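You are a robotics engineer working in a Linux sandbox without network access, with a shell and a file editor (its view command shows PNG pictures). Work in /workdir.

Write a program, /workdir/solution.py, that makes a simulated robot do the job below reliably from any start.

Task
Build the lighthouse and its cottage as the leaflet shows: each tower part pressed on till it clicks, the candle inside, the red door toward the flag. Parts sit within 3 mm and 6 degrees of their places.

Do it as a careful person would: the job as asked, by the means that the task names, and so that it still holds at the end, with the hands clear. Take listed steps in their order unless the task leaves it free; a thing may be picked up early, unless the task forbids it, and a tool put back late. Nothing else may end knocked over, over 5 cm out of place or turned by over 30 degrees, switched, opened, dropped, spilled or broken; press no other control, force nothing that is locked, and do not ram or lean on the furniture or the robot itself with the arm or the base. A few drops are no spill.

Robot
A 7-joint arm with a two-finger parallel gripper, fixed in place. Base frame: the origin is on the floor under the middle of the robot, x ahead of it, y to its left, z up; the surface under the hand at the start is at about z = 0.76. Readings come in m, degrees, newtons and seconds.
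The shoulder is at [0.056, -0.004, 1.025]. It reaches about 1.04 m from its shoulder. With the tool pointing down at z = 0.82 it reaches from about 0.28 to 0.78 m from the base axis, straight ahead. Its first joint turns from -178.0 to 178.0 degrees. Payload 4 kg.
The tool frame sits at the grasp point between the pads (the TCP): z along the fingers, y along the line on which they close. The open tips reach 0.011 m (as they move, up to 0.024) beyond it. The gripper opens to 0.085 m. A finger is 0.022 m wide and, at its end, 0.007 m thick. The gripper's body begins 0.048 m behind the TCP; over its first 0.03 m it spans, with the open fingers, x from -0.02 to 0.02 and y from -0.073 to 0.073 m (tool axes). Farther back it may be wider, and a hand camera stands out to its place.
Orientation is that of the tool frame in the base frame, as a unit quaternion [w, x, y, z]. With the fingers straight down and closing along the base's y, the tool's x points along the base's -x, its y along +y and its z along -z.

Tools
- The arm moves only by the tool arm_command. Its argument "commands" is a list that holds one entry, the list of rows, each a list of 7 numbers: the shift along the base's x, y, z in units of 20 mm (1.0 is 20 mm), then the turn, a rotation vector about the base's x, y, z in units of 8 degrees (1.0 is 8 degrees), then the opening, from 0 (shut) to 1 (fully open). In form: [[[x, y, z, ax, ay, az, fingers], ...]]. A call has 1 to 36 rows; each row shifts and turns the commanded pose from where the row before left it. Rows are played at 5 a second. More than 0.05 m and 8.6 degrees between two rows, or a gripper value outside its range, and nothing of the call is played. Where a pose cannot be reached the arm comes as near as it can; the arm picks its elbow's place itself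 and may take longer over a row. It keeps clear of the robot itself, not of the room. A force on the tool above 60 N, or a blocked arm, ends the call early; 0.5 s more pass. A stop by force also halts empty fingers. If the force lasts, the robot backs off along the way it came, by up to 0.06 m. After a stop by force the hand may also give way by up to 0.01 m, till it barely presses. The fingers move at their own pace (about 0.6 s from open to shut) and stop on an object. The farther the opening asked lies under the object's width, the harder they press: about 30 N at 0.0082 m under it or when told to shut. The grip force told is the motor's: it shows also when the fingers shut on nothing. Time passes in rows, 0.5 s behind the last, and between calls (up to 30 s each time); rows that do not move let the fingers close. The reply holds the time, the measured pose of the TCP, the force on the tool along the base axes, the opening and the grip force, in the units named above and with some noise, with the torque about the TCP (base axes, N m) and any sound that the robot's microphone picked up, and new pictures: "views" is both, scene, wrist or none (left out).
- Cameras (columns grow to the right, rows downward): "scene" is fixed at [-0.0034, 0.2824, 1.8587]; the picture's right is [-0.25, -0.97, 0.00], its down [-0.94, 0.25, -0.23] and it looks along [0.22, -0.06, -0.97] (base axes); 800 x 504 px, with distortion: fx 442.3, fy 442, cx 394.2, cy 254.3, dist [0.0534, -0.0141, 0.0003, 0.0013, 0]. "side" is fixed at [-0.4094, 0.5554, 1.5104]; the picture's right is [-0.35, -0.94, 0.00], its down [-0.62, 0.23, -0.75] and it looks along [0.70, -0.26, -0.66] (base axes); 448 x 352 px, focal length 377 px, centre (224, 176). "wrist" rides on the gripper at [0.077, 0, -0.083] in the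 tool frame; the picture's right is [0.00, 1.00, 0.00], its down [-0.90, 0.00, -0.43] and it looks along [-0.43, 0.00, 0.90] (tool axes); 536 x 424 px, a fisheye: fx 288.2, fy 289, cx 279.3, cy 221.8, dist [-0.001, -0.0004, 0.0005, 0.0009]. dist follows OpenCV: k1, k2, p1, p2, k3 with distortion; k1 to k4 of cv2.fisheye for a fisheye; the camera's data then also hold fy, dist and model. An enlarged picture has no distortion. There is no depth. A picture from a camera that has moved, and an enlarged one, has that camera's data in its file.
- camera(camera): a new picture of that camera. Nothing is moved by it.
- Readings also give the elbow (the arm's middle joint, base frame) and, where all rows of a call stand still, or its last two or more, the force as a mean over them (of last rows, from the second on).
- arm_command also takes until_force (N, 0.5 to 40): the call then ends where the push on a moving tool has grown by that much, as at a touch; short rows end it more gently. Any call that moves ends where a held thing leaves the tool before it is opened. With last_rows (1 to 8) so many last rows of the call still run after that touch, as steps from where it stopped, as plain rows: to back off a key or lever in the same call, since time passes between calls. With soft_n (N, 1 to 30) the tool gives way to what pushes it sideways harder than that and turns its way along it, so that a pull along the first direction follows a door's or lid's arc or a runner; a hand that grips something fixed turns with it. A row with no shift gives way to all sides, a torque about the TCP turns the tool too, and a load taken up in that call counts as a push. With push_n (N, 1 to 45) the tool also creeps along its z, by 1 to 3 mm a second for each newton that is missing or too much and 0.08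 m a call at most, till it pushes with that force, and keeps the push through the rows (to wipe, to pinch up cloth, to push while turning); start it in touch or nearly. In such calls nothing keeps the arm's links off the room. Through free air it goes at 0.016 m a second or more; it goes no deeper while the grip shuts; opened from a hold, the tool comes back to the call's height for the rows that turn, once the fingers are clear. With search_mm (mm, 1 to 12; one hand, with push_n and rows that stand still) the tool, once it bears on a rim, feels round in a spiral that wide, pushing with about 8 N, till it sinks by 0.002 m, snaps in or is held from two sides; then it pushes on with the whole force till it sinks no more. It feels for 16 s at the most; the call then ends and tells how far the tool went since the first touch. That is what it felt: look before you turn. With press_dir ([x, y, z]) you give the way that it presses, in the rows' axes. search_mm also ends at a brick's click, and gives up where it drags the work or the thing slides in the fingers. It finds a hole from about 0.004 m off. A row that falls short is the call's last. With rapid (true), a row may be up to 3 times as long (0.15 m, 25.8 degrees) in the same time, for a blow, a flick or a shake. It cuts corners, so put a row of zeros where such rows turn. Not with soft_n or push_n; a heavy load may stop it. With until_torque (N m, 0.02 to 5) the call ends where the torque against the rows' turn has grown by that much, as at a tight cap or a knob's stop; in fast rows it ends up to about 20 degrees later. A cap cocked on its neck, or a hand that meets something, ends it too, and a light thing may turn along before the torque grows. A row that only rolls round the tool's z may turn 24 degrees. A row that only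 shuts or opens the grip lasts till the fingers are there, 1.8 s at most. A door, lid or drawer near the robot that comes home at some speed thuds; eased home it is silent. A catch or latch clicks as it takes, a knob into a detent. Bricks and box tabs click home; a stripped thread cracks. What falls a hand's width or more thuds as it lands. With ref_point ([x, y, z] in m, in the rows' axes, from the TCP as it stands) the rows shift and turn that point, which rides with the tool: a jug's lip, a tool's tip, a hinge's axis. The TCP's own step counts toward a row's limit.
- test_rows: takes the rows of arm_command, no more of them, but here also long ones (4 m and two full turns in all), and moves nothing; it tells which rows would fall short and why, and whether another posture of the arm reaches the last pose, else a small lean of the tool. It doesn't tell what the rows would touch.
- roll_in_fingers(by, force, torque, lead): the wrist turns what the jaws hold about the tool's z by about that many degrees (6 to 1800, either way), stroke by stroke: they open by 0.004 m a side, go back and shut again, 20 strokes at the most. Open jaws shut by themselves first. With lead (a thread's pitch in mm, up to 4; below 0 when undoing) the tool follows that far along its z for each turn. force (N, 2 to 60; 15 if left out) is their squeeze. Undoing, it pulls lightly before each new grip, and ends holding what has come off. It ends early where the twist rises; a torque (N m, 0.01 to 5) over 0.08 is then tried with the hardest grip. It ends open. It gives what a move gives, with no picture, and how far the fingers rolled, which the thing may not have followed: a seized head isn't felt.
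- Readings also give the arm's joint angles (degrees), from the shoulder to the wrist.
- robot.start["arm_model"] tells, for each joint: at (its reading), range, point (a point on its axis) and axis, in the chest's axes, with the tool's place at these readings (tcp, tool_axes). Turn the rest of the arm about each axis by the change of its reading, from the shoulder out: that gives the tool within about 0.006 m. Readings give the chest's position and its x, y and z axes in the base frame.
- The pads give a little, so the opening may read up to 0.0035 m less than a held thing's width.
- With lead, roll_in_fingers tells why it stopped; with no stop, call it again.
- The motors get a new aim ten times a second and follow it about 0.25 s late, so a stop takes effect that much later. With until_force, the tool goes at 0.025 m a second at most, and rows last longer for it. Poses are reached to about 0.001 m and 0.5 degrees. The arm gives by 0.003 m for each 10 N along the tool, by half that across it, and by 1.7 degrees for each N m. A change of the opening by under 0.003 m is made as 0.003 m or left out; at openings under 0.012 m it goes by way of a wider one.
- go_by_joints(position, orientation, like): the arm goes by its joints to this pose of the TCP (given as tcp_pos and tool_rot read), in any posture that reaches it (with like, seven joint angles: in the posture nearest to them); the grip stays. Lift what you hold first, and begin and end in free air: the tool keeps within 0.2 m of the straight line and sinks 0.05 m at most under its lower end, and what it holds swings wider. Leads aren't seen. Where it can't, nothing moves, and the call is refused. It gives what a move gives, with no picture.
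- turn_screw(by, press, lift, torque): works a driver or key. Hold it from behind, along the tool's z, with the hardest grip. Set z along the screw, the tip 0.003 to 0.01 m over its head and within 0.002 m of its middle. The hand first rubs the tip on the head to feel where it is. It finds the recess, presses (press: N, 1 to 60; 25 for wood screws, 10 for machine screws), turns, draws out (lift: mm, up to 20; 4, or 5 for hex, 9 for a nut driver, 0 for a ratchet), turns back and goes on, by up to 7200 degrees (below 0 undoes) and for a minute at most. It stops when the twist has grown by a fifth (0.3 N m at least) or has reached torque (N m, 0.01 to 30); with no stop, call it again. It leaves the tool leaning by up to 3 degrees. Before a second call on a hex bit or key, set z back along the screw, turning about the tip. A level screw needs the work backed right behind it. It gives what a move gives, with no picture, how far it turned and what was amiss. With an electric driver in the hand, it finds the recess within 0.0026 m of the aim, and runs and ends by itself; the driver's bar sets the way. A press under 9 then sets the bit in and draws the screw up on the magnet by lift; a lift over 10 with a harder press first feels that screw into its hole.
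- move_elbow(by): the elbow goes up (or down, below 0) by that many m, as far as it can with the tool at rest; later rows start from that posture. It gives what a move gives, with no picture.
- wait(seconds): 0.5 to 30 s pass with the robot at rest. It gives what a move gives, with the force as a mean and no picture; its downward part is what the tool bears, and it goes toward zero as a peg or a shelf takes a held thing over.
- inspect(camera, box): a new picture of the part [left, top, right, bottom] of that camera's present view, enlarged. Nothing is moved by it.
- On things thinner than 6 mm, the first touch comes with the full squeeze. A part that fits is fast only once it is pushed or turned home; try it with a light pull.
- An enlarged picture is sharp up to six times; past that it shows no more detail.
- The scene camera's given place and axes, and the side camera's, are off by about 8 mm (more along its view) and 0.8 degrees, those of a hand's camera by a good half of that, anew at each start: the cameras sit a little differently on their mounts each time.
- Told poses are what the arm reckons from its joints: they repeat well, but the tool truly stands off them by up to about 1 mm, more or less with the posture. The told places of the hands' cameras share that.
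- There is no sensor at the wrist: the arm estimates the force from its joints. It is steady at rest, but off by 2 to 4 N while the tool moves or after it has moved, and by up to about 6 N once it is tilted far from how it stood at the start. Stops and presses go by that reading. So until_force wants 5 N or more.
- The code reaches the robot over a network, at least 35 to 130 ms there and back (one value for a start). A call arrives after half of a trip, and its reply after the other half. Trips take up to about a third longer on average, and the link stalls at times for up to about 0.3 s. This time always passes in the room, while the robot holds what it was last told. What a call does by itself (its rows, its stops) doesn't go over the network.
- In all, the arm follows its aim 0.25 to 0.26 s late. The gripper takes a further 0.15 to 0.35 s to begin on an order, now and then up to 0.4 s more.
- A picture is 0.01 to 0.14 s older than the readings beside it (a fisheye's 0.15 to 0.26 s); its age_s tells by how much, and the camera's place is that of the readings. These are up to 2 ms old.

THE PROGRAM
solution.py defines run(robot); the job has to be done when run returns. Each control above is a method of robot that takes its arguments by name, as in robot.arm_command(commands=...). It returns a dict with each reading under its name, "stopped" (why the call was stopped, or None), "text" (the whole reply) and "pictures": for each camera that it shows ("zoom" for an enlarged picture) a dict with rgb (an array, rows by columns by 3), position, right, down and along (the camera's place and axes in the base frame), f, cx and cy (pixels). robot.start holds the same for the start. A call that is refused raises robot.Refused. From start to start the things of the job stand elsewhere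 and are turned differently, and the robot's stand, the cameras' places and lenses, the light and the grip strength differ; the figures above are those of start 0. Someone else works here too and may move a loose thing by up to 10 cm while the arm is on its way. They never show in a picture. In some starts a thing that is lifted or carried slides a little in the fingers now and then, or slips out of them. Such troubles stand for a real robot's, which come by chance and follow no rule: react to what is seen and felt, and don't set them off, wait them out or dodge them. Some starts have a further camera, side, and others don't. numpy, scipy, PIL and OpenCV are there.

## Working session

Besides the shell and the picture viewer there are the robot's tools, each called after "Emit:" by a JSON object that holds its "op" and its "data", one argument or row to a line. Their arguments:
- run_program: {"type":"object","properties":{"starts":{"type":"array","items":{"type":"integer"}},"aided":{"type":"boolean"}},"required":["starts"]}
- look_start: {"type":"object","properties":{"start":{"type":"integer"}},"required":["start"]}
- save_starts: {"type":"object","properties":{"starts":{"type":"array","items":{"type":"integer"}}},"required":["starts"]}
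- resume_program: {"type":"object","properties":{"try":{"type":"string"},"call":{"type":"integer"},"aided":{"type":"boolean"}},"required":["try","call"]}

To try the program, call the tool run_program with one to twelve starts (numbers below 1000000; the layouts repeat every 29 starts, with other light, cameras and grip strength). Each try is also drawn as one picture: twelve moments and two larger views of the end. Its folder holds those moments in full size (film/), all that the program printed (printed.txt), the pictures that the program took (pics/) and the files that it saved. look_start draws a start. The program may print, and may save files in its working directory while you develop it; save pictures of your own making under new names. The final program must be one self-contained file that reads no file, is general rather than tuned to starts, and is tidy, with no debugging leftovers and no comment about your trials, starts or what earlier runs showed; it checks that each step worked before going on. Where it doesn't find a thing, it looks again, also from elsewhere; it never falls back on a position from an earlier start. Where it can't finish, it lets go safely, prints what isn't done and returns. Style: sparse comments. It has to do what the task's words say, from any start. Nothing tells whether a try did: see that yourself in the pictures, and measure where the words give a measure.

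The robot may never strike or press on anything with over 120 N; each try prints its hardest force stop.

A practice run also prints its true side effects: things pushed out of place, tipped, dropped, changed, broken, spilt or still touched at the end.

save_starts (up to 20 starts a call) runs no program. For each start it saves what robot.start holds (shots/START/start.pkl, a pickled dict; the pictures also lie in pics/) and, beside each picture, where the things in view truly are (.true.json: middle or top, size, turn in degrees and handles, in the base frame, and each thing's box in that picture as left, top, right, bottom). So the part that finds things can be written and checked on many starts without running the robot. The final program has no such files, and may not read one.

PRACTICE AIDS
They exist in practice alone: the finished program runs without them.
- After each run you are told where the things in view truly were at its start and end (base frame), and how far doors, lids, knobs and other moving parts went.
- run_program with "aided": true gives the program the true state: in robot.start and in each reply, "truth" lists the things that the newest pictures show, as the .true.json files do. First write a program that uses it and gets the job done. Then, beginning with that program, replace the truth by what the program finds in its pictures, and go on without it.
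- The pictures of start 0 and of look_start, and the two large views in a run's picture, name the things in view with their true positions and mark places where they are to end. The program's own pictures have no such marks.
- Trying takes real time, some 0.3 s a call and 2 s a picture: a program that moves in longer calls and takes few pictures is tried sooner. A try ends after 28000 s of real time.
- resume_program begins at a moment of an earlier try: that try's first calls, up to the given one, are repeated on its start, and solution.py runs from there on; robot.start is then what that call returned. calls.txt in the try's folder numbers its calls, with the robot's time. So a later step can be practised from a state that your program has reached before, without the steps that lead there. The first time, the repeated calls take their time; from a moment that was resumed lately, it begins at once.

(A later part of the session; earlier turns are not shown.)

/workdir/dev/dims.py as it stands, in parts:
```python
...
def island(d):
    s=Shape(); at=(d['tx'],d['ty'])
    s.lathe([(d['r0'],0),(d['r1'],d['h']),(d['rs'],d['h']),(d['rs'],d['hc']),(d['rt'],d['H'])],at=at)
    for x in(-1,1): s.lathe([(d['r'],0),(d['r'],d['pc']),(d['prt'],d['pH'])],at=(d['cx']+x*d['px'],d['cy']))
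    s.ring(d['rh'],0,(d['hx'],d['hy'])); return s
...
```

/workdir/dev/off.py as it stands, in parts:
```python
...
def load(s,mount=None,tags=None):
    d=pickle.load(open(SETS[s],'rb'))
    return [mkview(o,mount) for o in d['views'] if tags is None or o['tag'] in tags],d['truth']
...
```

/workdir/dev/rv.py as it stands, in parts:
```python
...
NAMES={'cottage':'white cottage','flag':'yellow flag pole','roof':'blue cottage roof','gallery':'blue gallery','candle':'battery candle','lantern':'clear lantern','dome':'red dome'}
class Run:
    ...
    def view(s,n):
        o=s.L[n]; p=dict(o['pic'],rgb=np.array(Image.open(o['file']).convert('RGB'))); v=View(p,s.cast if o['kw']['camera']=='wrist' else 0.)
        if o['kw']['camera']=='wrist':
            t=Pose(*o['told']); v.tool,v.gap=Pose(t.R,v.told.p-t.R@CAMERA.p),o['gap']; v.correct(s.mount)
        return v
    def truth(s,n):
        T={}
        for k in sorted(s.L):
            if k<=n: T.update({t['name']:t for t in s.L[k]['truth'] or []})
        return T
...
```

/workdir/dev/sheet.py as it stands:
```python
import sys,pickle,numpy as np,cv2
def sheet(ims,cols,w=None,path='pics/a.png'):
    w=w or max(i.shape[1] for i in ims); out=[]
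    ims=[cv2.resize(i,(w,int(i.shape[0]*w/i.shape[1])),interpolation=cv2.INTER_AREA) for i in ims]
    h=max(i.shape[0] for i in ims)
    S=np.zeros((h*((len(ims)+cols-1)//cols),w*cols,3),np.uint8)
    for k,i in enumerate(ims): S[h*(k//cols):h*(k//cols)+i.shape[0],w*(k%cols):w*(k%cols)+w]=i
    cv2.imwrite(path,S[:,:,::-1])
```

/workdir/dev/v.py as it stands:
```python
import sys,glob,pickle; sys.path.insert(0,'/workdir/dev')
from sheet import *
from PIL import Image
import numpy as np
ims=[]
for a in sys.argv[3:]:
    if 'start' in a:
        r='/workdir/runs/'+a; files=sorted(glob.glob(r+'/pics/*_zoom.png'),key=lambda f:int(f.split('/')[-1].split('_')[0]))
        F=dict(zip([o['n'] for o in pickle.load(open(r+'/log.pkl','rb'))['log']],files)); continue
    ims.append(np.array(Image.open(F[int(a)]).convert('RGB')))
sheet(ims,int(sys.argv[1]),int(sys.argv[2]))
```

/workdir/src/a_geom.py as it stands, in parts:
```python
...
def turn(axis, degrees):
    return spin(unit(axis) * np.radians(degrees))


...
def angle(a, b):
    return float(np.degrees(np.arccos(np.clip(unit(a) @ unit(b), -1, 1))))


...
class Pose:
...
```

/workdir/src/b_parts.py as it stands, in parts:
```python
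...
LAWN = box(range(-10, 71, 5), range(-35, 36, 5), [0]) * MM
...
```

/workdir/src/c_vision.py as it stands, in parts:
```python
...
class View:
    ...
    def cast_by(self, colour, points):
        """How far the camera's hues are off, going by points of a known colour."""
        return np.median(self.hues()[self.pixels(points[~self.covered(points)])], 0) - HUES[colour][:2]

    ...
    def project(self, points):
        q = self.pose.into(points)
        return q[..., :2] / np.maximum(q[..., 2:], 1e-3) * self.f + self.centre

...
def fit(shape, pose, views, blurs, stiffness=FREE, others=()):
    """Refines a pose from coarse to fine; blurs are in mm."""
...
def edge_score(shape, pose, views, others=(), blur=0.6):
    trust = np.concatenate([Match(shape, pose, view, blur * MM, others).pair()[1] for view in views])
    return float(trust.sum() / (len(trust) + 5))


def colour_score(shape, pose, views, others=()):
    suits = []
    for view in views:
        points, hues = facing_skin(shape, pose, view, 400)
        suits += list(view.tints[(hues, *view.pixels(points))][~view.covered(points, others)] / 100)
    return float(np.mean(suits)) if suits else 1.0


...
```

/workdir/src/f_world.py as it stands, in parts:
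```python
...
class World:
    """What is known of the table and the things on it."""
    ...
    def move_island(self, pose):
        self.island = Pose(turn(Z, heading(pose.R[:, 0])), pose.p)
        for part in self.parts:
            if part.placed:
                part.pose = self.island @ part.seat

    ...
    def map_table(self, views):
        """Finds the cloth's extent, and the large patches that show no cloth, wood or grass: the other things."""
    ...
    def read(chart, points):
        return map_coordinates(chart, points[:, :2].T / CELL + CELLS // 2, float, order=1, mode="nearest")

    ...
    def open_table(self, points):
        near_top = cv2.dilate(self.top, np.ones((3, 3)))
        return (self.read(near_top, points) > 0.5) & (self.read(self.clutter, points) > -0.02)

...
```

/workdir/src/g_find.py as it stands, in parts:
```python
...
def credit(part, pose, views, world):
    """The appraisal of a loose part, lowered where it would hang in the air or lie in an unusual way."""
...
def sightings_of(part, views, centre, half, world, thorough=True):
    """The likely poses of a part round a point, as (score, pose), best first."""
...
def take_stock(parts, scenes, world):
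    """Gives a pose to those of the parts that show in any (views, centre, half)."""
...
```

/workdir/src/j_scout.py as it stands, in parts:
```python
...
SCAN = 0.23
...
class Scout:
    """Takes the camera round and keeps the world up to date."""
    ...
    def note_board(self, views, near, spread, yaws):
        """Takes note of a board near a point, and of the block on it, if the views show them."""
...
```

View /workdir/pics/a.png

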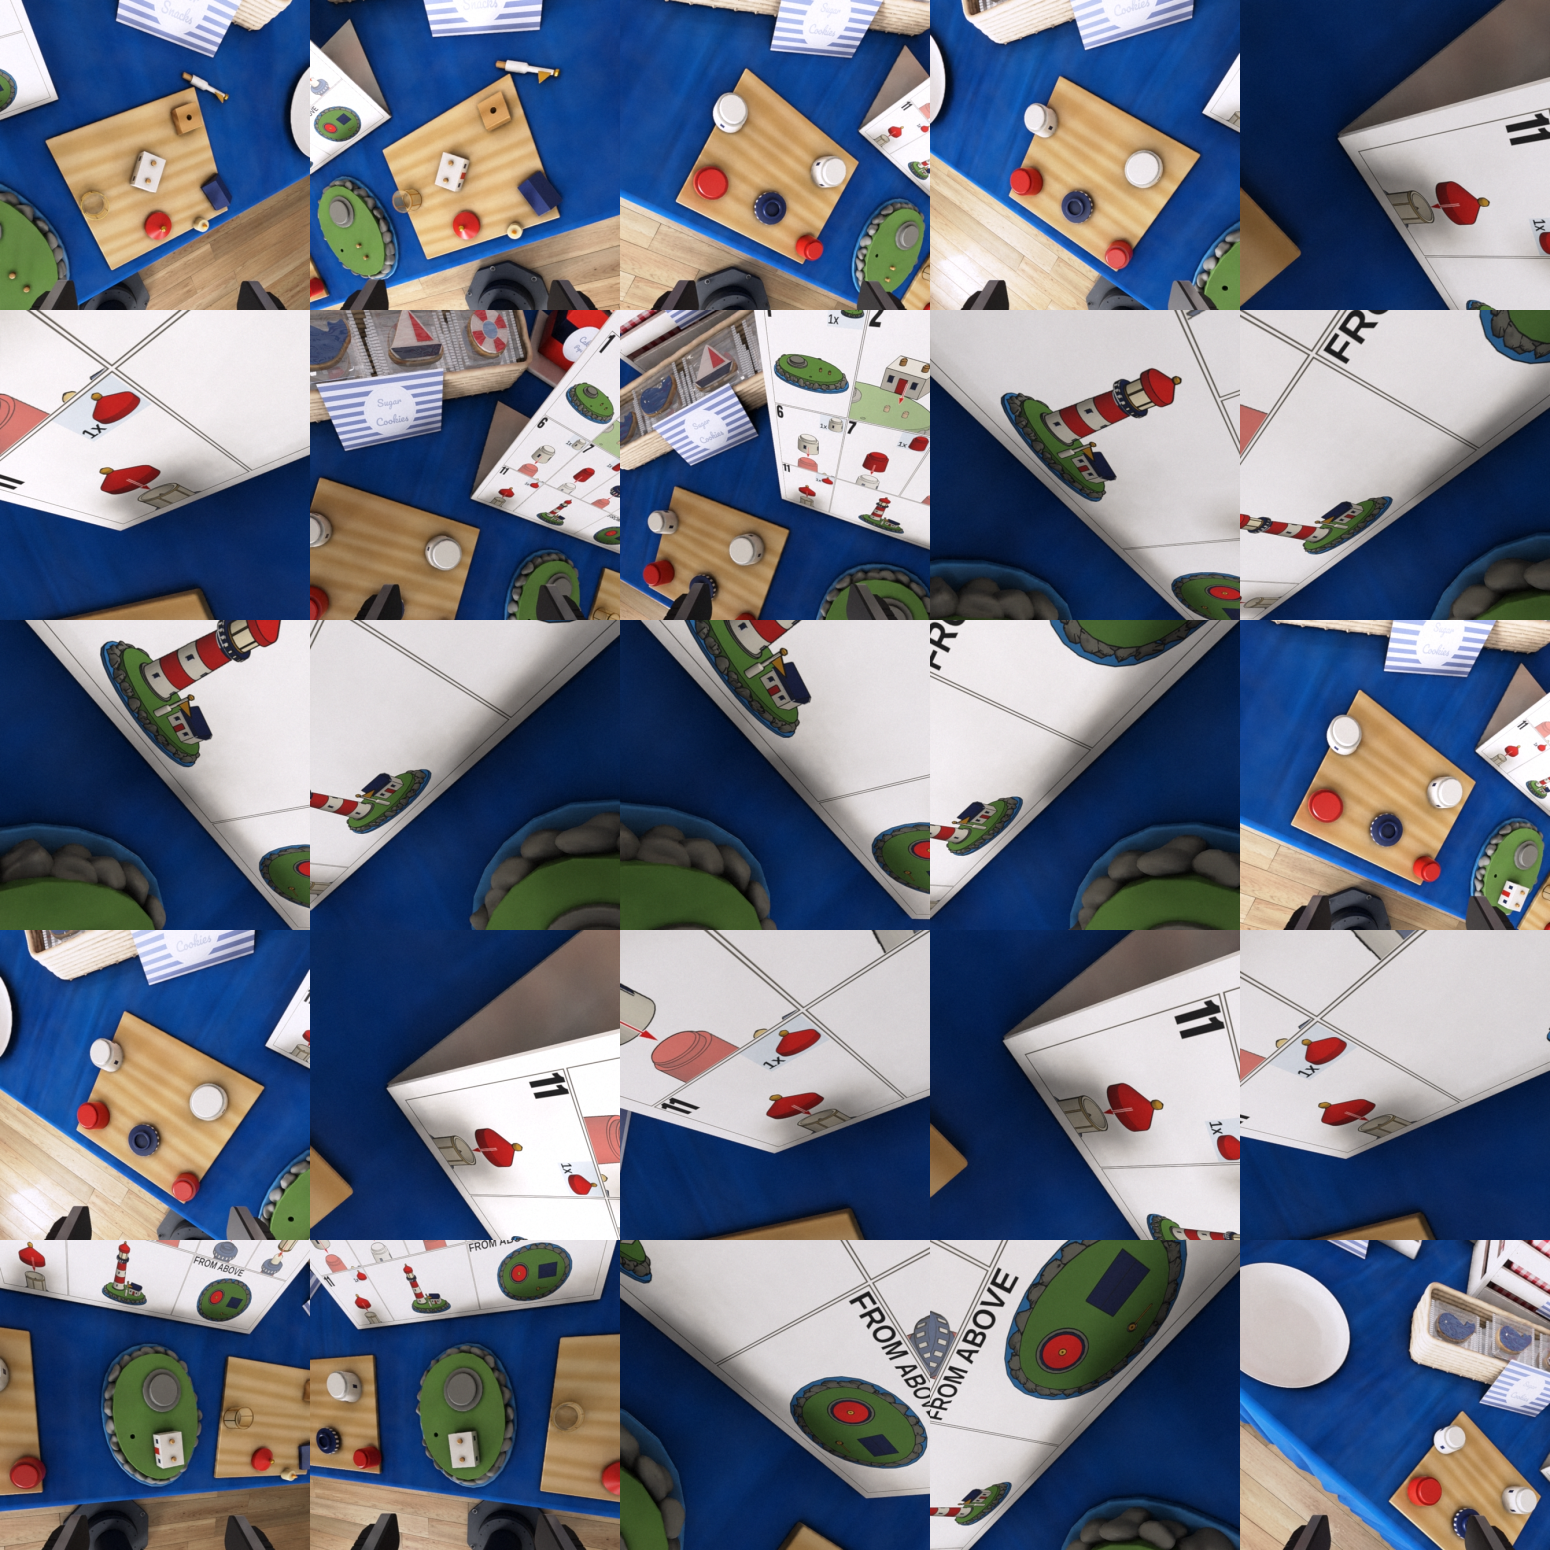

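```bash
cd /workdir; cat > dev/sv.py <<'E'
exec(open('/workdir/dev/rv.py').read())
def setup(run):
    R=Run(run); ns=sorted(R.L); S=[n for n in ns[:20] if 'survey' in R.L[n]['who'] and 'views_of' in R.L[n]['who']]
    W=[n for n in ns[:20] if n<S[0] and 'look_wide' in R.L[n]['who']][-1]
    T=R.truth(S[-1]); i=T['rocky island']; w=World(); w.move_island(Pose(turn(Z,i['yaw']),[*i['centre'][:2],.79]))
    if not np.any(R.cast): R.cast=np.median([R.view(n).cast_by('grass',w.island(LAWN)) for n in ns[:12] if 'gauge' in R.L[n]['who']],0)
    sc=Scout(None,None,w); w.map_table([R.view(W)]); scenes=[]
    for a,b in zip(S[::2],S[1::2]):
        V=[R.view(a),R.view(b)]
        c=min([T[k] for k in T if k.endswith('board')],key=lambda t:np.linalg.norm(V[0].project(np.array([t['centre']]))[0]-V[0].size/2))
        p=np.array([*c['centre'][:2],.76]); sc.note_board(V,p,.02,[c['yaw'],c['yaw']+90]); w.map_table(V); scenes.append((V,p,SCAN))
    return R,T,w,scenes
if __name__=='__main__' and len(sys.argv)>1:
  for run,name in zip(sys.argv[1::2],sys.argv[2::2]):
    R,T,w,scenes=setup(run); p=[p for p in w.parts if p.name==name][0]; t=T[NAMES.get(name,name)]; c=np.array(t['centre'])
    take_stock([q for q in w.parts if q is not p and not q.shape.clear],scenes,w)
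    print(run,t,'open',w.open_table(c[None]),w.read(w.clutter,c[None])*1e3)
    for th in (False,True):
        for sc in scenes:
            print(th,*['%.2f d%.0f cl%.0f t%.0f |'%(s,1e3*np.linalg.norm(q(p.shape.middle)-c),1e3*w.read(w.clutter,q(p.shape.skin)).mean(),angle(q.R[:,2],Z)) for s,q in sightings_of(p,*sc,w,th)[:5]])
E
python3 dev/sv.py 053_start2054 flag 053_start2080 flag 053_start2154 lantern
```

```text
053_start2054 {'name': 'yellow flag pole', 'centre': [0.799, 0.201, 0.776], 'size': [0.04, 0.013, 0.099], 'yaw': -174.0, 'tilt': 90, 'foot_top_z': [0.757, 0.795]} open [ True] [59.7]
False 0.26 d296 cl32 t88 | 0.25 d286 cl10 t90 | 0.23 d8 cl51 t92 | 0.21 d256 cl16 t103 | 0.17 d252 cl21 t92 |
False 0.25 d633 cl0 t88 | 0.24 d618 cl-4 t95 | 0.23 d649 cl-8 t103 | 0.22 d631 cl0 t90 | 0.17 d623 cl0 t89 |
True 0.26 d296 cl32 t89 | 0.25 d286 cl10 t90 | 0.21 d256 cl16 t103 | 0.15 d296 cl31 t80 | 0.14 d287 cl32 t89 |
True 0.25 d633 cl0 t88 | 0.24 d618 cl-4 t95 | 0.23 d649 cl-8 t103 | 0.22 d631 cl0 t90 | 0.16 d862 cl-21 t83 |
053_start2080 {'name': 'yellow flag pole', 'centre': [0.756, 0.205, 0.764], 'size': [0.04, 0.013, 0.099], 'yaw': 35.0, 'tilt': 90, 'foot_top_z': [0.755, 0.774]} open [ True] [71.2]
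False 0.52 d2 cl73 t91 | 0.29 d98 cl19 t90 | 0.25 d94 cl20 t87 | 0.24 d112 cl20 t85 | 0.19 d26 cl75 t91 |
False 0.25 d430 cl-1 t87 | 0.20 d466 cl-1 t85 | 0.18 d437 cl3 t85 | 0.15 d437 cl-2 t89 | 0.11 d449 cl-7 t80 |
True 0.52 d2 cl73 t91 | 0.52 d2 cl73 t91 | 0.29 d98 cl19 t90 | 0.26 d93 cl20 t88 | 0.19 d26 cl75 t91 |
True 0.25 d430 cl-1 t87 | 0.21 d446 cl7 t54 | 0.19 d443 cl2 t95 | 0.18 d429 cl0 t98 | 0.18 d437 cl3 t85 |
053_start2154 {'name': 'clear lantern', 'centre': [0.533, 0.314, 0.788], 'size': [0.042, 0.042, 0.038], 'yaw': 36.0, 'tilt': 0, 'foot_top_z': [0.769, 0.807]} open [ True] [198.1]
False 0.25 d627 cl-17 t23 | 0.23 d686 cl-8 t24 | 0.22 d623 cl-14 t21 | 0.20 d470 cl-10 t12 | 0.20 d631 cl-20 t25 |
False 0.26 d4 cl199 t1 | 0.22 d261 cl154 t25 | 0.19 d247 cl134 t21 | 0.18 d264 cl158 t27 | 0.16 d230 cl158 t22 |
True 0.25 d550 cl304 t89 | 0.22 d483 cl-17 t88 | 0.21 d397 cl115 t92 | 0.17 d632 cl293 t83 | 0.17 d399 cl118 t94 |
True 0.29 d114 cl164 t88 | 0.29 d115 cl160 t89 | 0.26 d114 cl162 t92 | 0.25 d112 cl176 t89 | 0.25 d116 cl186 t87 |
```

```bash
cd /workdir; cat > /tmp/a.py <<'E'
import sys; sys.argv=sys.argv[:1]
exec(open('/workdir/dev/sv.py').read())
np.set_printoptions(precision=2)
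R,T,w,scenes=setup('053_start2054'); p=w.parts[1]; c=np.array(T['yellow flag pole']['centre'])
V=[R.view(147),R.view(150)]
f=sightings_of(p,V,c,.021,w)
for s,q in f[:4]: print('%.2f'%s,q.R[:,0],q.R[:,2],(q(p.shape.middle)-c)*1e3)
q=f[0][1]; V0=scenes[0][0]
q2=fit(p.shape,q,V0,np.geomspace(2,.6,5)); print(credit(p,q2,V0,w),edge_score(p.shape,q2,V0),colour_score(p.shape,q2,V0))
# flag attitudes in all layouts
for f in sorted(glob.glob('/workdir/shots/20[0-2]?/pics/000_scene.true.json'))[:29]:
    J=json.load(open(f)); J=J if isinstance(J,list) else J.get('things',J)
    t=[t for t in J if t['name']=='yellow flag pole']
    if t: print(int(f.split('/')[3])%29,t[0]['tilt'],int(1e3*np.diff(t[0]['foot_top_z'])[0]),end=' | ')
E
python3 /tmp/a.py; python3 dev/v.py 2 500 053_start2054 147 150
```

```text
0.51 [-0.75 -0.06  0.66] [ 0.1  -1.    0.01] [-1.9  -0.98  0.59]
0.51 [-0.75 -0.06  0.66] [ 0.1  -1.    0.01] [-1.91 -0.98  0.58]
0.36 [ 0.99  0.1  -0.12] [ 0.1  -1.    0.01] [ 22.22   1.3  -10.32]
0.36 [ 0.99  0.1  -0.07] [ 0.1  -1.    0.01] [22.29  1.31 -9.7 ]
0.22353875598423154 0.49065975712074233 0.6903547671840355
0 90 19 | 1 90 29 | 2 90 19 | 3 90 19 | 4 90 19 | 5 90 23 | 6 90 20 | 7 90 29 | 8 90 27 | 9 90 19 | 10 83 37 | 11 90 19 | 12 90 19 | 13 90 19 | 14 90 19 | 15 90 19 | 16 90 19 | 17 90 23 | 18 90 23 | 19 90 19 | 20 90 29 | 21 90 19 | 22 90 19 | 23 90 19 | 24 90 38 | 25 90 29 | 26 90 29 | 27 90 21 | 28 90 29 | 
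```

View /workdir/pics/a.png

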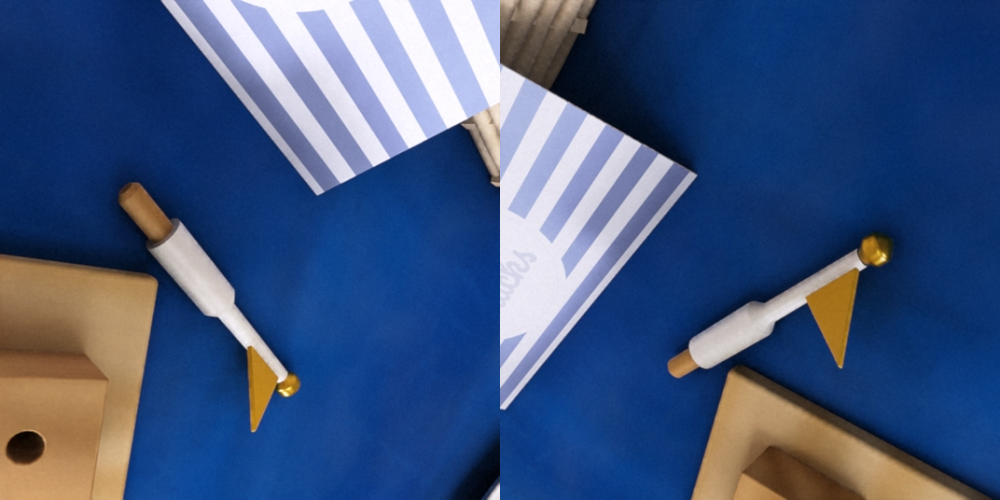

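```bash
cd /workdir && ls && wc -l src/*.py && cat mk.sh && cat src/b_parts.py
```

```text
__pycache__
dev
mk.sh
pics
runs
shots
solution.py
src
src_bak1
src_bak2
src_bak3
src_bak4
src_bak5
src_bak6
src_bak7
src_bak8
start0
tab.py
  264 src/a_geom.py
  197 src/b_parts.py
  247 src/c_vision.py
  215 src/e_arm.py
   96 src/f_world.py
  168 src/g_find.py
   86 src/h_move.py
  236 src/i_plan.py
  222 src/j_scout.py
  320 src/k_job.py
 2051 total
#!/bin/sh
cd /workdir
cat src/*.py > solution.py
[ "$1" = final ] || cat dev/spy.py >> solution.py
python3 -m py_compile solution.py && (python3 -m pyflakes solution.py 2>/dev/null; true)


# ---------------------------------------------------------------- the things (mm)

BOARD_TOP, GRASS = 9 * MM, 30 * MM
TOWER_AT, COTTAGE_AT, FLAG_AT = (-49.5, 12.65), (47.9, 6.7), (17.8, -49.5)


def island_shape():
    shape = Shape().lathe([(34.05, 0), (34.05, 3.6), (24.7, 3.6), (24.7, 9.2), (23.2, 11)], at=TOWER_AT)
    for side in (-15, 15):
        shape.lathe([(4, 0), (4, 7.3), (2.65, 9.5)], at=(COTTAGE_AT[0] + side, COTTAGE_AT[1]))
    return shape.ring(4.15, 0, FLAG_AT).cover(circle(400) * [99, 67, 0] * MM, "grass")


def shore_shape():
    rim = circle(24)
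    return Shape(6).block([*(rim * [128, 93, 0] - Z * 30), *(rim * [120, 85, 0] - Z * 8), *(rim * [106, 74, 0])],
                          edges=False)


def board_on_cloth():
    shape = Shape(8).block(box([-135, 135], [-120, 120], [-9, 0]))
    points = box(np.arange(-160, 161, 20), np.arange(-145, 146, 20.7), [0])
    out = (np.abs(points[:, :2]) - [135, 120]).max(1)
    return shape.cover(points[out < -10] * MM, "wood").cover(points[out > 10] * MM, "cloth")


def storey_shape(r, colour):
    return Shape().lathe([(r, 0), (r - 2, 32), (r - 6.2, 32), (r - 6.2, 37.5), (r - 7.7, 39)], colour).ring(r - 4, 0)


def cottage_shape():
    shape = Shape().block(box([-28, 28], [-20, 20], [0, 30]), "white")
    for x in (-1, 1):
        shape.lathe([(3.8, 30), (3.8, 35.5), (2.3, 37)], at=(15 * x, 0)).ring(4.2, 0, (15 * x, 0))
        for y in (-20.1, 20.1):
            shape.line(*[(x * u, y, z) for u, z in ((13, 11.4), (21, 11.4), (21, 21.8), (13, 21.8), (13, 11.4))])
    return shape


def roof_shape():
    shape = Shape().block([*box([-30.2, 30.2], [-22, 22], [0, 8.4]), (-30.2, 0, 25.8), (30.2, 0, 25.8)], "navy")
    return shape.ring(4.2, 0, (-15, 0)).ring(4.2, 0, (15, 0))


def flag_shape():
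    shape = Shape(1.2).lathe([(2.6, 0), (3.8, 1.3), (3.8, 16.6)], rings=[0])
    shape.lathe([(6.5, 16.6), (6.5, 46.8), (3.2, 51.2), (3.2, 89.5)], "white", rings=[0, 1])
    shape.lathe([(3.2, 89.5), (4.8, 92), (4.8, 96.2), (1.5, 99)], rings=[0, 3])
    pennant = [(3, 67.2), (34.2, 77.4), (3, 87.5)]
    return shape.block([(x, y, z) for x, z in pennant for y in (-1, 1)], "yellow")


def gallery_shape():
    shape = Shape().lathe([(21, 0), (29, 9.2), (29, 17.4), (17.1, 17.4), (17.1, 24)], "navy", rings=[0, 1, 2, 4])
    return shape.ring(16, 25.2).ring(12.5, 24).ring(17, 0)


def candle_shape():
    shape = Shape(1).lathe([(12.1, 0), (12.1, 19.4)], "cream", rings=[1]).ring(12.15, 0.7)
    return shape.lathe([(2, 19.4), (4.5, 25), (1.1, 33)], "yellow", rings=[1])


def lantern_shape():
    return Shape(clear=True).lathe([(20.9, 0), (20.9, 38.4)]).ring(20.9, 3.1).ring(20.9, 35).ring(17.7, 38.4)


def dome_shape():
    shape = Shape().lathe([(25.7, 0), (25.7, 11), (3.3, 28)], "red", rings=[0, 1]).ring(21.3, 0)
    return shape.lathe([(3, 28), (4.8, 31.3), (4.8, 34.8), (1, 38.3)], rings=[1, 2])


ISLAND, SHORE = island_shape(), shore_shape()
LAWN = box(range(-10, 71, 5), range(-35, 36, 5), [0]) * MM
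BOARD = Shape(10).block(box([-137, 137], [-122, 122], [-40, 0]))
BOARD_ON_CLOTH = board_on_cloth()
HOLDER = Shape().block(box([-20, 20], [-20, 20], [0, 22])).ring(4.4, 22)


class Part:
    """One piece of the kit.

    seat: its pose on the island; entry: how far it slides on; period: the turn after which it looks the same.
    bands: (width, bottom, top, directions) where the pads can take it.
    rests: (tip about x, tip about y) in which it can lie, the usual one first. marks: points of its dark patches.
    press_gap: for a part that clicks, the opening at which the finger tips bear on its top.
    reversible: it looks the same with either end up.
    """

    def __init__(self, name, shape, colour, at, height, entry, bands, rests, period=0, marks=None, press_gap=None,
                 reversible=False):
        self.name, self.shape, self.colour, self.at, self.bands = name, shape, colour, at, bands
        self.seat, self.entry = Pose(None, np.array([*at, height]) * MM), entry * MM
        self.rests = [turn(Y, about_y) @ turn(X, about_x) for about_x, about_y in rests]
        self.period, self.marks, self.press_gap, self.clicks = period, marks, press_gap, press_gap is not None
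        self.round, self.stands, self.reversible = period <= 90, rests[0] == (0, 0), reversible
        self.steepest, self.usual = (15, self.rests[:1]) if self.stands else (75, self.rests[:2])
        self.pose, self.last_at = None, None
        self.placed = self.staged = self.clicked = self.handled = self.strayed = False
        self.presses = 0
        self.views, self.not_at, self.failed = [], [], []

    def lose(self):
        self.last_at, self.pose = self.pose.p, None

    def upended(self, pose):
        return pose.turned(turn(pose.R[:, 0], 180), pose(self.shape.middle))

    def look(self, R):
        """Numbers that are the same for turns that give the same outline."""
        across = np.outer(R[:, 0], R[:, 0]).ravel() if self.stands else R[:, 0]
        return np.r_[R[:, 2], across * (not self.round)]

    def turns(self, thorough):
        """The ways in which it may lie on the table, also leaning on an edge."""
        yaws = [turn(Z, yaw) for yaw in np.linspace(0, 360, 2 * int(350 * self.shape.radius) + 2, endpoint=False)]
        turns = [yaw @ rest for rest in (self.rests if thorough else self.usual) for yaw in yaws]
        if self.stands and (thorough or self.round):
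            turns += [turn(axis, 20) @ yaw for axis in circle(8) for yaw in yaws]
        return [turns[i] for i in thinned(np.array([self.look(R) for R in turns]), 0.013)]


def kit():
    """The parts in the leaflet's order."""
    around, finely = range(0, 360, 15), range(0, 360, 5)
    door = box([-3, 0, 3], [-20.1], [5, 9, 13]) * MM
    parts = [
        Part("cottage", cottage_shape(), "white", COTTAGE_AT, 0, 9.5, [(40, 0, 30, (0, 180)), (56, 0, 30, (90, 270))],
             [(0, 0), (90, 0), (0, 90), (165, 0)], 360, door),
        Part("flag", flag_shape(), "white", FLAG_AT, -16.6, 16.6,
             [(13, 17, 47, finely), (6.4, 52, 66, finely), (7.6, 1, 16, finely), (9.6, 90, 98, finely)],
             [(side * about_x, 10) for about_x in (90, 112, 68) for side in (1, -1)], 360),
        Part("roof", roof_shape(), "navy", COTTAGE_AT, 30, 7, [(60.4, 0, 20, (90, 270)), (44, 0, 8.4, (0, 180))],
             [(0, 0), (142, 0), (90, 0), (0, 90)], 180)]
    for i, name in enumerate(("large white storey", "large red storey", "small white storey", "small red storey")):
        r, colour = 29 - 2 * i, name.split()[1]
        pane = box([r - 0.9], [-2, 0, 2], [14, 16.5, 19]) * MM
        windows = np.vstack([pane @ turn(Z, yaw) for yaw in range(0, 360, 90)]) if colour == "white" else None
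        parts.append(Part(name, storey_shape(r, colour), colour, TOWER_AT, 4 + 32 * i, 7, [(2 * r - 2, 6, 32, around)],
                          [(0, 0), (93.6, 0), (180, 0)], 90 if colour == "white" else 0, windows, 0))
    return parts + [
        Part("gallery", gallery_shape(), "navy", TOWER_AT, 132, 7, [(58, 9, 18, around)],
             [(0, 0), (180, 0), (90, 0), (45, 0), (150, 0)], press_gap=22),
        Part("candle", candle_shape(), "cream", TOWER_AT, 150, 7, [(24, 0, 19, around)], [(0, 0), (90, 0)]),
        Part("lantern", lantern_shape(), "", TOWER_AT, 150, 7, [(42, 8, 38, around)], [(0, 0), (90, 0)],
             press_gap=31, reversible=True),
        Part("dome", dome_shape(), "red", TOWER_AT, 181, 7, [(51.4, 0, 11, around)],
             [(0, 0), (133, 0), (90, 0)], press_gap=0)]


# ---------------------------------------------------------------- the hand (mm, tool frame)

OPEN = 0.085
CAMERA = Pose([[0, -0.9026, -0.4305], [1, 0, 0], [0, -0.4305, 0.9026]], (0.077, 0, -0.083))


def tip_reach(gap):
    """How far the finger tips stand beyond the TCP at this opening."""
    return np.sqrt(0.0575 ** 2 - (gap / 2 - 0.0055) ** 2) - 0.033


@functools.lru_cache(maxsize=None)
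def hand_shape(gap):
    half, tip = gap / 2, tip_reach(gap * MM) / MM
    shape = Shape(1.3)
    for side in ([1, 1, 1], [1, -1, 1]):
        shape.block(box([-11, 11], [half, half + 7], [tip - 38, tip]) * side, "finger", False)
        shape.block(box([-7.5, 7.5], [half + 7, half + 13.5], [tip - 45, tip - 6]) * side, "finger", False)
    shape.step = 2.5 * MM
    for side in ([1, 1, 1], [1, -1, 1]):
        knee = box([-13.5, 13.5], [half + 1.5, half + 14], [tip - 39, tip - 48])
        shape.block(np.vstack([knee, box([-19.5, 19.5], [7, 19], [-78])]) * side, "link", False)
        elbow = box([-11, 11], [half + 12, half + 32], [tip - 46, tip - 58])
        shape.block(np.vstack([elbow, box([-11, 11], [35, 59 + gap / 9], [-82 - gap / 9])]) * side, "link", False)
    return shape.block([*box([-16, 16], [-18, 18], [-48]), *box([-31, 31], [-37, 37], [-82])], "link", False)


def hand(gap):
    return hand_shape(round(gap / MM))


def wrist_points():
    shape = Shape(4).lathe([(38, -350), (38, -82)])
    shape.block([*box([54, 84], [-13, 13], [-117, -83]), *box([30, 40], [-6, 6], [-120])])
    return shape.block(box([30, 67], [-42, 42], [-162, -128])).block(box([-51, -30], [-15, 15], [-119, -79])).skin


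WRIST = wrist_points()


@functools.lru_cache(maxsize=None)
def hand_cloud(gap):
    """Points on the hand at an opening in mm, and the berth that each should keep."""
    shape = hand_shape(gap)
    berth = np.r_[np.where(shape.colours == "finger", 0, 2 * MM), np.full(len(WRIST), 6 * MM)]
    return np.vstack([shape.skin, WRIST]), berth
```

```bash
cd /workdir && cat src/g_find.py src/j_scout.py
```

```text
# ---------------------------------------------------------------- finding things

def spot_grass(view, height):
    """The middles of the large patches of grass within the arm's reach, the largest first."""
    places = grid(Z * height, 0.9, 0.01)
    side = int(np.sqrt(len(places)))
    green, spots = view.tint("grass", places), []
    share = cv2.blur(green.reshape(side, side), (11, 11)).ravel()
    while share.max() > 0.35 and len(spots) < 3:
        near = np.linalg.norm(places - places[share.argmax()], axis=1) < 0.15
        spots.append(np.average(places[near], 0, green[near]))
        share[near] = 0
    return spots


def sight_island(shape, view, near, spread, yaws, others=()):
    """The island's pose as one view shows it, and the score."""
    places = grid(near + Z * shape.skin[:, 2].min(), spread, 3 * MM)
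    poses = [fit(shape, pose, [view], (3, 2, 1.5, 1.5, 1, 1, 0.6), stiffness_of(0.5, 5, 5, 10), others)
             for _, pose in search(shape, [turn(Z, yaw) for yaw in yaws], places, [view], 3 * MM, 1)[:3]]
    pose = max(poses, key=lambda pose: edge_score(shape, pose, [view], others, 0.5))
    pose = fit(shape, pose, [view], (0.6, 0.4, 0.3, 0.2, 0.2), stiffness_of(2, 5, 5, 10), others)
    return pose, appraise(shape, pose, [view], others, False)


def calibrate(sightings, table):
    """How the camera sits on the hand, and the island's pose, from (view, island in the camera's frame)."""
    first = sightings[0][0].pose @ sightings[0][1]
    centre = ISLAND.middle

    def unpack(x):
        mount = Pose().turned(spin(x[:3]), CAMERA.p).shifted(x[3:6])
        return mount, Pose(turn(Z, x[6]), x[7:])

    def misfit(x):
        mount, island = unpack(x)
        terms = [x[:3] / np.radians(0.6), x[3:6] / (5 * MM), [(x[9] - table - GRASS) / (2 * MM)]]
        for view, seen in sightings:
            view.correct(mount)
            pose = view.pose @ seen
            terms += [(pose(centre) - island(centre)) / (0.5 * MM),
                      np.degrees(rotvec(pose.R @ island.R.T)) / [0.5, 0.5, 0.15]]
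        return np.concatenate(terms)

    guess = np.r_[np.zeros(6), heading(first.R[:, 0]), first.p]
    x = least_squares(misfit, guess, loss="soft_l1", f_scale=2, x_scale="jac").x
    return unpack(x)


def spot_boards(views, near, table):
    """The rough poses of the wooden boards that lie on the cloth round a point."""
    places = grid(level(near) + Z * table, 0.6, 0.01)
    places = places[np.max([view.tint("wood", places) for view in views], 0) > 0.3]
    boards = []
    for score, pose in search(BOARD_ON_CLOTH, [turn(Z, yaw) for yaw in range(0, 180, 6)], places, views, 0.01, 0.25):
        if all(np.linalg.norm(pose.p - other.p) > 0.22 for _, other in boards):
            boards.append((score, pose))
    return boards[:2]


def appraise(shape, pose, views, others=(), by_colour=True):
    """From 0 to 1: how well the views bear out that the shape is there."""
    blur = 0.7 / min(view.scale(pose.p) for view in views) / MM
    score = edge_score(shape, pose, views, others, blur)
    return score * (0.3 + 0.7 * colour_score(shape, pose, views, others)) if by_colour else score


def sight_flat(shape, views, near, spread, yaws, reach):
    """The pose of a thing that lies flat with its foot at the height of a point, and the score."""
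    found = search(shape, [turn(Z, yaw) for yaw in yaws], grid(near, spread, reach), views, reach, 1)
    poses = [fit(shape, pose, views, reach / MM * np.array([1, 0.7, 0.5, 0.3, 0.2]), FLAT) for _, pose in found[:5]]
    return max(((edge_score(shape, pose, views), pose) for pose in poses), key=lambda f: f[0])


def credit(part, pose, views, world):
    """The appraisal of a loose part, lowered where it would hang in the air or lie in an unusual way."""
    others = world.things(part)
    hover = abs(world.room(pose(part.shape.skin), world.ground() + others).min())
    usual = not part.stands or angle(pose.R[:, 2], Z) < 35
    borne = 0.5 + 0.5 * np.exp(-(hover / 0.006) ** 4)
    return appraise(part.shape, pose, views, others) * borne * (1 if usual else 0.9)


def sightings_of(part, views, centre, half, world, thorough=True):
    """The likely poses of a part round a point, as (score, pose), best first."""
    shape, others = part.shape, world.things(part)
    places = grid(centre, half, 3 * MM)
    places[:, 2] = world.floor(places)
    shown = np.array([view.holds(view.project(places)) for view in views])
    likely = shown.any(0) & world.open_table(places)
    if half > 0.05:
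        likely &= world.room(places + Z * 0.008, [body for body in world.bodies(part) if body[0] is not SHORE]) > 0
        for point in part.not_at:
            likely &= np.linalg.norm((places - point)[:, :2], axis=1) > 0.02
    if part.colour:
        rises = np.outer([0.003, 0.01, 0.018] if thorough else [0.01 if part.stands else 0.003], Z)
        around = places[:, None] + np.vstack([Z * 0, circle(6) * 3.5 * MM]) + rises[:, None, None]
        suits = np.array([view.tint(part.colour, around).mean(2) > 0.35 for view in views])
        likely &= (suits | ~shown[:, None]).all(0).any(0)
    starts = []
    for _, pose in search(shape, part.turns(thorough), places[likely], views, 3 * MM):
        if len(starts) < 10 and all(np.linalg.norm(pose(shape.middle) - other(shape.middle)) > 0.012
                                    or np.abs(part.look(pose.R) - part.look(other.R)).max() > 0.3 for other in starts):
            starts.append(pose)
    last = max(0.3, 0.6 / views[0].scale(centre) / MM)
    poses = [fit(shape, pose, views, np.geomspace(3, last, 9), others=others) for pose in starts]
    return sorted(((credit(part, pose, views, world), pose) for pose in poses), key=lambda f: -f[0])


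def sightings_at_seat(part, guess, views, world):
    """The likely poses of a part that is on its seat, or caught askew on it, as (score, pose)."""
    shape, others, seat = part.shape, world.things(part), world.island @ part.seat
    turns = [seat.R @ turn(Z, yaw) for yaw in range(0, 1 if part.round else part.period, 6)]
    leaning = [turn(axis, 15) @ seat.R for axis in circle(8)]
    starts = [guess] + [pose for turns in (turns, leaning)
                        for _, pose in search(shape, turns, grid(seat.p, 0.01, 3 * MM), views, 3 * MM, 1)[:3]]
    poses = [fit(shape, pose, views, np.geomspace(2, 0.3, 7), others=others) for pose in starts]
    return [(appraise(shape, pose, views, others), pose) for pose in poses]


def take_stock(parts, scenes, world):
    """Gives a pose to those of the parts that show in any (views, centre, half)."""
    for clear, thorough in itertools.product((False, True), repeat=2):
        offers = [(score, part, pose) for part in parts if not part.pose and part.shape.clear == clear
                  for scene in scenes for score, pose in sightings_of(part, *scene, world, thorough)]
        for score, part, pose in sorted(offers, key=lambda offer: -offer[0]):
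            inside = world.room(pose(part.shape.skin), world.things(part)) < -2 * MM
            middle = pose(part.shape.middle)
            alone = all(np.linalg.norm(middle - at(shape.middle)) > 0.014 for shape, at in world.things(part))
            if not part.pose and score > (0.22 if thorough else 0.36) and inside.mean() < 0.03 and alone:
                part.pose = pose


def still_there(part, views, world):
    """Refits a part where the views show it; tells False if they show that it is gone."""
    others = world.things(part)
    views = [view for view in views if in_sight(part.shape, part.pose, view, others) > 0.7]
    if not views:
        return True
    pose = fit(part.shape, part.pose, views, (1.5, 1, 0.7, 0.5), stiffness_of(2, 3, 3, 1.5), others)
    if appraise(part.shape, pose, views, others) < 0.2:
        return False
    if not part.placed:
        part.pose = pose
    return True


def face_marks(part, pose, views, others=()):
    """Turns a pose about its axis till the part's dark patches lie where the views show them.
    Also tells how clearly that turn beats the others."""
    yaws = np.arange(0, part.period, 1.5 if part.round else 180)
    marks = np.vstack([part.marks @ turn(Z, yaw).T for yaw in yaws])
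    wall = marks * [1, 1, 0] + Z * 0.026
    votes = np.zeros(len(marks))
    for view in views:
        eye, green = pose.into(view.pose.p), view.rgb[..., 1].astype(float)
        facing = (unit(eye - marks) * unit(marks * ([1, 1, 0] if part.round else [0, 1, 0]))).sum(1)
        seen = (facing > 0.2) & ~view.covered(pose(marks), others)
        dark = 1 - green[view.pixels(pose(marks))] / (green[view.pixels(pose(wall))] + 1)
        votes += seen * facing * (np.clip(dark, 0, 0.6) - 0.3)
    votes = votes.reshape(len(yaws), -1).sum(1)
    best = yaws[votes.argmax()]
    weights = np.maximum(votes - (votes.max() + np.median(votes)) / 2, 0) + 1e-9 * (yaws == best)
    offsets = wrap(yaws - best, part.period)
    yaw = best + np.average(offsets, weights=weights * (np.abs(offsets) < 20))
    return pose @ Pose(turn(Z, yaw)), float(votes.max() - votes.min())


# ---------------------------------------------------------------- looking round

# where the camera stands: distance, lean away from the robot, lean to its left, roll
ROUND_ISLAND = [(0.21, 0, 0.5, 75), (0.3, -0.2, 0.3, 20), (0.21, 0, -0.5, -75), (0.19, 0, 0, -10)]
FROM_AFAR = [(0.42, 0, 0.35, 0), (0.42, 0, -0.35, 0)]
CLOSE_UP = [(0.2, -0.2, 0.6, 40), (0.2, -0.2, -0.6, -40)]
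OVERHEAD = (0.4, 0, 0, 0)
SCAN = 0.23
NOWHERE = "it is nowhere in sight"


class Scout:
    """Takes the camera round and keeps the world up to date."""

    def __init__(self, robot, arm, world):
        self.robot, self.arm, self.world, self.surveyed = robot, arm, world, False

    def visit(self, point, stop):
        distance, away, left, roll = stop
        out = unit(level(point))
        pose = self.arm.vantage(point, distance, Z + away * out + left * np.cross(Z, out), roll)
        if pose:
            self.arm.travel(pose)
        return pose is not None

    def views_of(self, point, half, stops):
        views = [self.arm.look(point, half) for stop in stops if self.visit(point, stop)]
        if not views:
            raise Trouble("the camera cannot get there")
        return views

    def overviews(self):
        """Views of the table: from the fixed cameras, then from the hand at several headings."""
        for name, picture in self.robot.start["pictures"].items():
            if name != "wrist":
                corners = [0, 0, *picture["rgb"].shape[1::-1]]
                yield View(self.robot.inspect(camera=name, box=corners)["pictures"]["zoom"])
        for degrees in (0, 40, 80, -40, -80):
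            if self.visit(turn(Z, degrees) @ X * 0.55 + Z * self.world.table, OVERHEAD):
                yield self.arm.look_wide()

    def find_island(self):
        """Finds the island and gauges the hand camera by it. Gives the overview in which it showed."""
        height = self.world.table + GRASS
        for overview in self.overviews():
            for spot in spot_grass(overview, height):
                if not self.visit(spot, OVERHEAD):
                    continue
                spots = spot_grass(self.arm.look_wide(), height)
                spot = min(spots or [spot], key=lambda other: np.linalg.norm(other - spot))
                view = self.arm.look(spot, 0.14)
                pose, score = sight_island(ISLAND, view, spot, 0.045, range(0, 360, 5))
                if score > 0.3 and self.gauge(view, pose):
                    return overview
        raise Trouble("the island is not in sight")

    def gauge(self, view, pose):
        """Finds how the camera sits on the hand and what colour cast it has; tells whether that worked."""
        arm, world = self.arm, self.world
        world.move_island(pose)
        sightings = [(view, view.pose.inv() @ pose)]
        for stop in ROUND_ISLAND:
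            if self.visit(pose.p, stop):
                view = arm.look(pose.p, 0.09)
                seen, score = sight_island(ISLAND, view, level(pose.p) + Z * (world.table + GRASS), 0.018,
                                           [heading(pose.R[:, 0])])
                if score > 0.3:
                    sightings.append((view, view.pose.inv() @ seen))
        if len(sightings) < 4:
            return False
        arm.mount, island = calibrate(sightings, world.table)
        arm.cast = np.median([view.cast_by("grass", island(LAWN)) for view, _ in sightings], 0)
        world.move_island(island)
        world.table = island.p[2] - GRASS
        return True

    def refit_island(self, views, others):
        """Follows a small shift of the island; tells whether the views show it there."""
        world, shape = self.world, self.world.assembly()
        pose = fit(shape, world.island, views, (2, 1.5, 1, 0.7, 0.5, 0.3, 0.2), stiffness_of(0.01, 0.5, 3, 0.5), others)
        seen = appraise(shape, pose, views, others, False) > 0.3
        if seen:
            world.move_island(pose)
        return seen

    def check_island(self, view, held=()):
        """Refits the island where it was, or else looks for it again; tells whether it had stayed."""
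        world, shape = self.world, self.world.assembly()
        if self.refit_island([view], held):
            return True
        for stop in (OVERHEAD, *FROM_AFAR):
            if not self.visit(world.island.p, stop):
                continue
            view = self.arm.look(world.island.p, 0.22)
            last = world.island.p
            spots = [spot for spot in spot_grass(view, last[2]) if np.linalg.norm(spot - last) < 0.2]
            for spot in spots[:1] + [last]:
                pose, score = sight_island(shape, self.arm.look(spot, 0.15), spot, 0.045, range(0, 360, 5))
                if score > 0.3:
                    world.move_island(Pose(pose.R, level(pose.p) + Z * last[2]))
                    return False
        raise Trouble("the island is not in sight")

    def note_board(self, views, near, spread, yaws):
        """Takes note of a board near a point, and of the block on it, if the views show them."""
        world = self.world
        score, board = sight_flat(BOARD_ON_CLOTH, views, level(near) + Z * world.table, spread, yaws, 0.005)
        if score > 0.5:
            world.boards = [other for other in world.boards if np.linalg.norm(other.p - board.p) > 0.2] + [board]
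            score, holder = sight_flat(HOLDER, views, board.p, 0.125, [heading(board.R[:, 0])], 0.003)
            world.holder = holder if score > 0.4 else world.holder

    def survey(self):
        """Finds the island, the boards and as many parts as show on and round the boards."""
        world, scenes = self.world, []
        overview = self.find_island()
        side = np.cross(Z, unit(level(world.island.p)))
        for shift in (0, 0.3, -0.3):
            wide = self.arm.look_wide() if self.visit(world.island.p + shift * side, OVERHEAD) else overview
            world.map_table([wide])
            for _, rough in spot_boards([wide] if shift else [overview, wide], world.island.p, world.table):
                if all(np.linalg.norm(rough.p - board.p) > 0.15 for board in world.boards):
                    views = self.views_of(rough.p, SCAN, FROM_AFAR)
                    self.note_board(views, rough.p, 0.05, heading(rough.R[:, 0]) + np.r_[-8:9:4, 82:99:4])
                    world.map_table(views)
                    scenes.append((views, rough.p, SCAN))
            if len(world.boards) > 1:
                break
        take_stock(world.parts, scenes, world)
        self.surveyed = True

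    def review(self, views, but=None):
        """Updates the loose parts that the views should show."""
        for part in self.world.parts:
            if part.pose and not part.placed and part is not but and not still_there(part, views, self.world):
                part.lose()

    def scan(self, centre):
        world = self.world
        views = self.views_of(centre, SCAN, FROM_AFAR)
        for board in list(world.boards):
            if np.linalg.norm(board.p - centre) < 0.15 and edge_score(BOARD_ON_CLOTH, board, views) < 0.45:
                self.note_board(views, board.p, 0.12, heading(board.R[:, 0]) + np.r_[-44:45:4])
        world.map_table(views)
        self.review(views)
        return views, centre, SCAN

    def haunts(self, part):
        """The places to look for a part: where it was last, the boards, the island, then along the table."""
        world = self.world
        side = np.cross(Z, unit(level(world.island.p))) if len(world.boards) < 2 else unit(
            world.boards[0].p - world.boards[1].p)
        places = [board.p for board in world.boards] + [world.island.p + shift * side for shift in (0, 0.55, -0.55)]
        if part.last_at is not None:
            places = [part.last_at] + sorted(places, key=lambda place: np.linalg.norm(place - part.last_at))
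        return [level(place) + Z * (world.table + BOARD_TOP) for place in places]

    def confirm(self, part):
        """Looks closely at a part; tells whether it is where it was thought to be."""
        world, shape = self.world, part.shape
        centre, others = part.pose(shape.middle), world.things(part)
        views = self.views_of(centre, max(0.07, shape.radius + 0.025), CLOSE_UP)
        self.review(views, part)
        if world.at_seat(part):
            found = sightings_at_seat(part, part.pose, views, world)
        else:
            pose = fit(shape, part.pose, views, np.geomspace(3, 0.3, 9), others=others)
            found = sightings_of(part, views, centre, 0.021, world) + [(credit(part, pose, views, world), pose)]
        score, pose = max(found, key=lambda f: f[0])
        if score < 0.25:
            part.not_at.append(centre)
            part.lose()
            return False
        if part.reversible and pose.R[:, 2] @ part.pose.R[:, 2] < 0:
            pose = part.upended(pose)
        part.pose, part.views = pose, views
        if world.at_seat(part):
            self.refit_island(views, [(shape, pose)])
        if part.marks is not None:
            self.face(part, views)
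        return True

    def face(self, part, views):
        """Tells the turn of a part by its windows, or by its door, for which a long wall has to show."""
        pose, margin = face_marks(part, part.pose, views, self.world.things(part))
        centre = pose(part.shape.middle)
        out = unit(level(centre))
        for normal in sorted((pose.R[:, 1], -pose.R[:, 1]), key=lambda normal: normal @ out):
            stop = (0.22, 0.65 * normal @ out, 0.65 * normal @ np.cross(Z, out), 0)
            if not part.round and margin < 0.6 and self.visit(centre, stop):
                views = views + [self.arm.look(centre, 0.05)]
                pose, margin = face_marks(part, pose, views, self.world.things(part))
        part.pose = pose

    def locate(self, part):
        """Makes sure of a loose part's pose, hunting for it if need be."""
        world, was_at_seat = self.world, part.pose and self.world.at_seat(part)
        if part.pose and self.confirm(part):
            return
        if part.handled:
            part.strayed = True
            stayed = self.check_island(*self.views_of(world.island.p, 0.14, [OVERHEAD]))
            if not (stayed and was_at_seat):
                last_at, part.pose = part.last_at, world.island @ part.seat
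                if self.confirm(part):
                    return
                part.last_at = last_at
        for centre in self.haunts(part):
            try:
                scene = self.scan(centre)
            except Trouble:
                continue
            for _ in range(3):
                take_stock([other for other in self.world.parts if not other.pose], [scene], self.world)
                if not part.pose:
                    break
                if self.confirm(part):
                    return
        part.not_at.clear()
        raise Trouble(NOWHERE)
```

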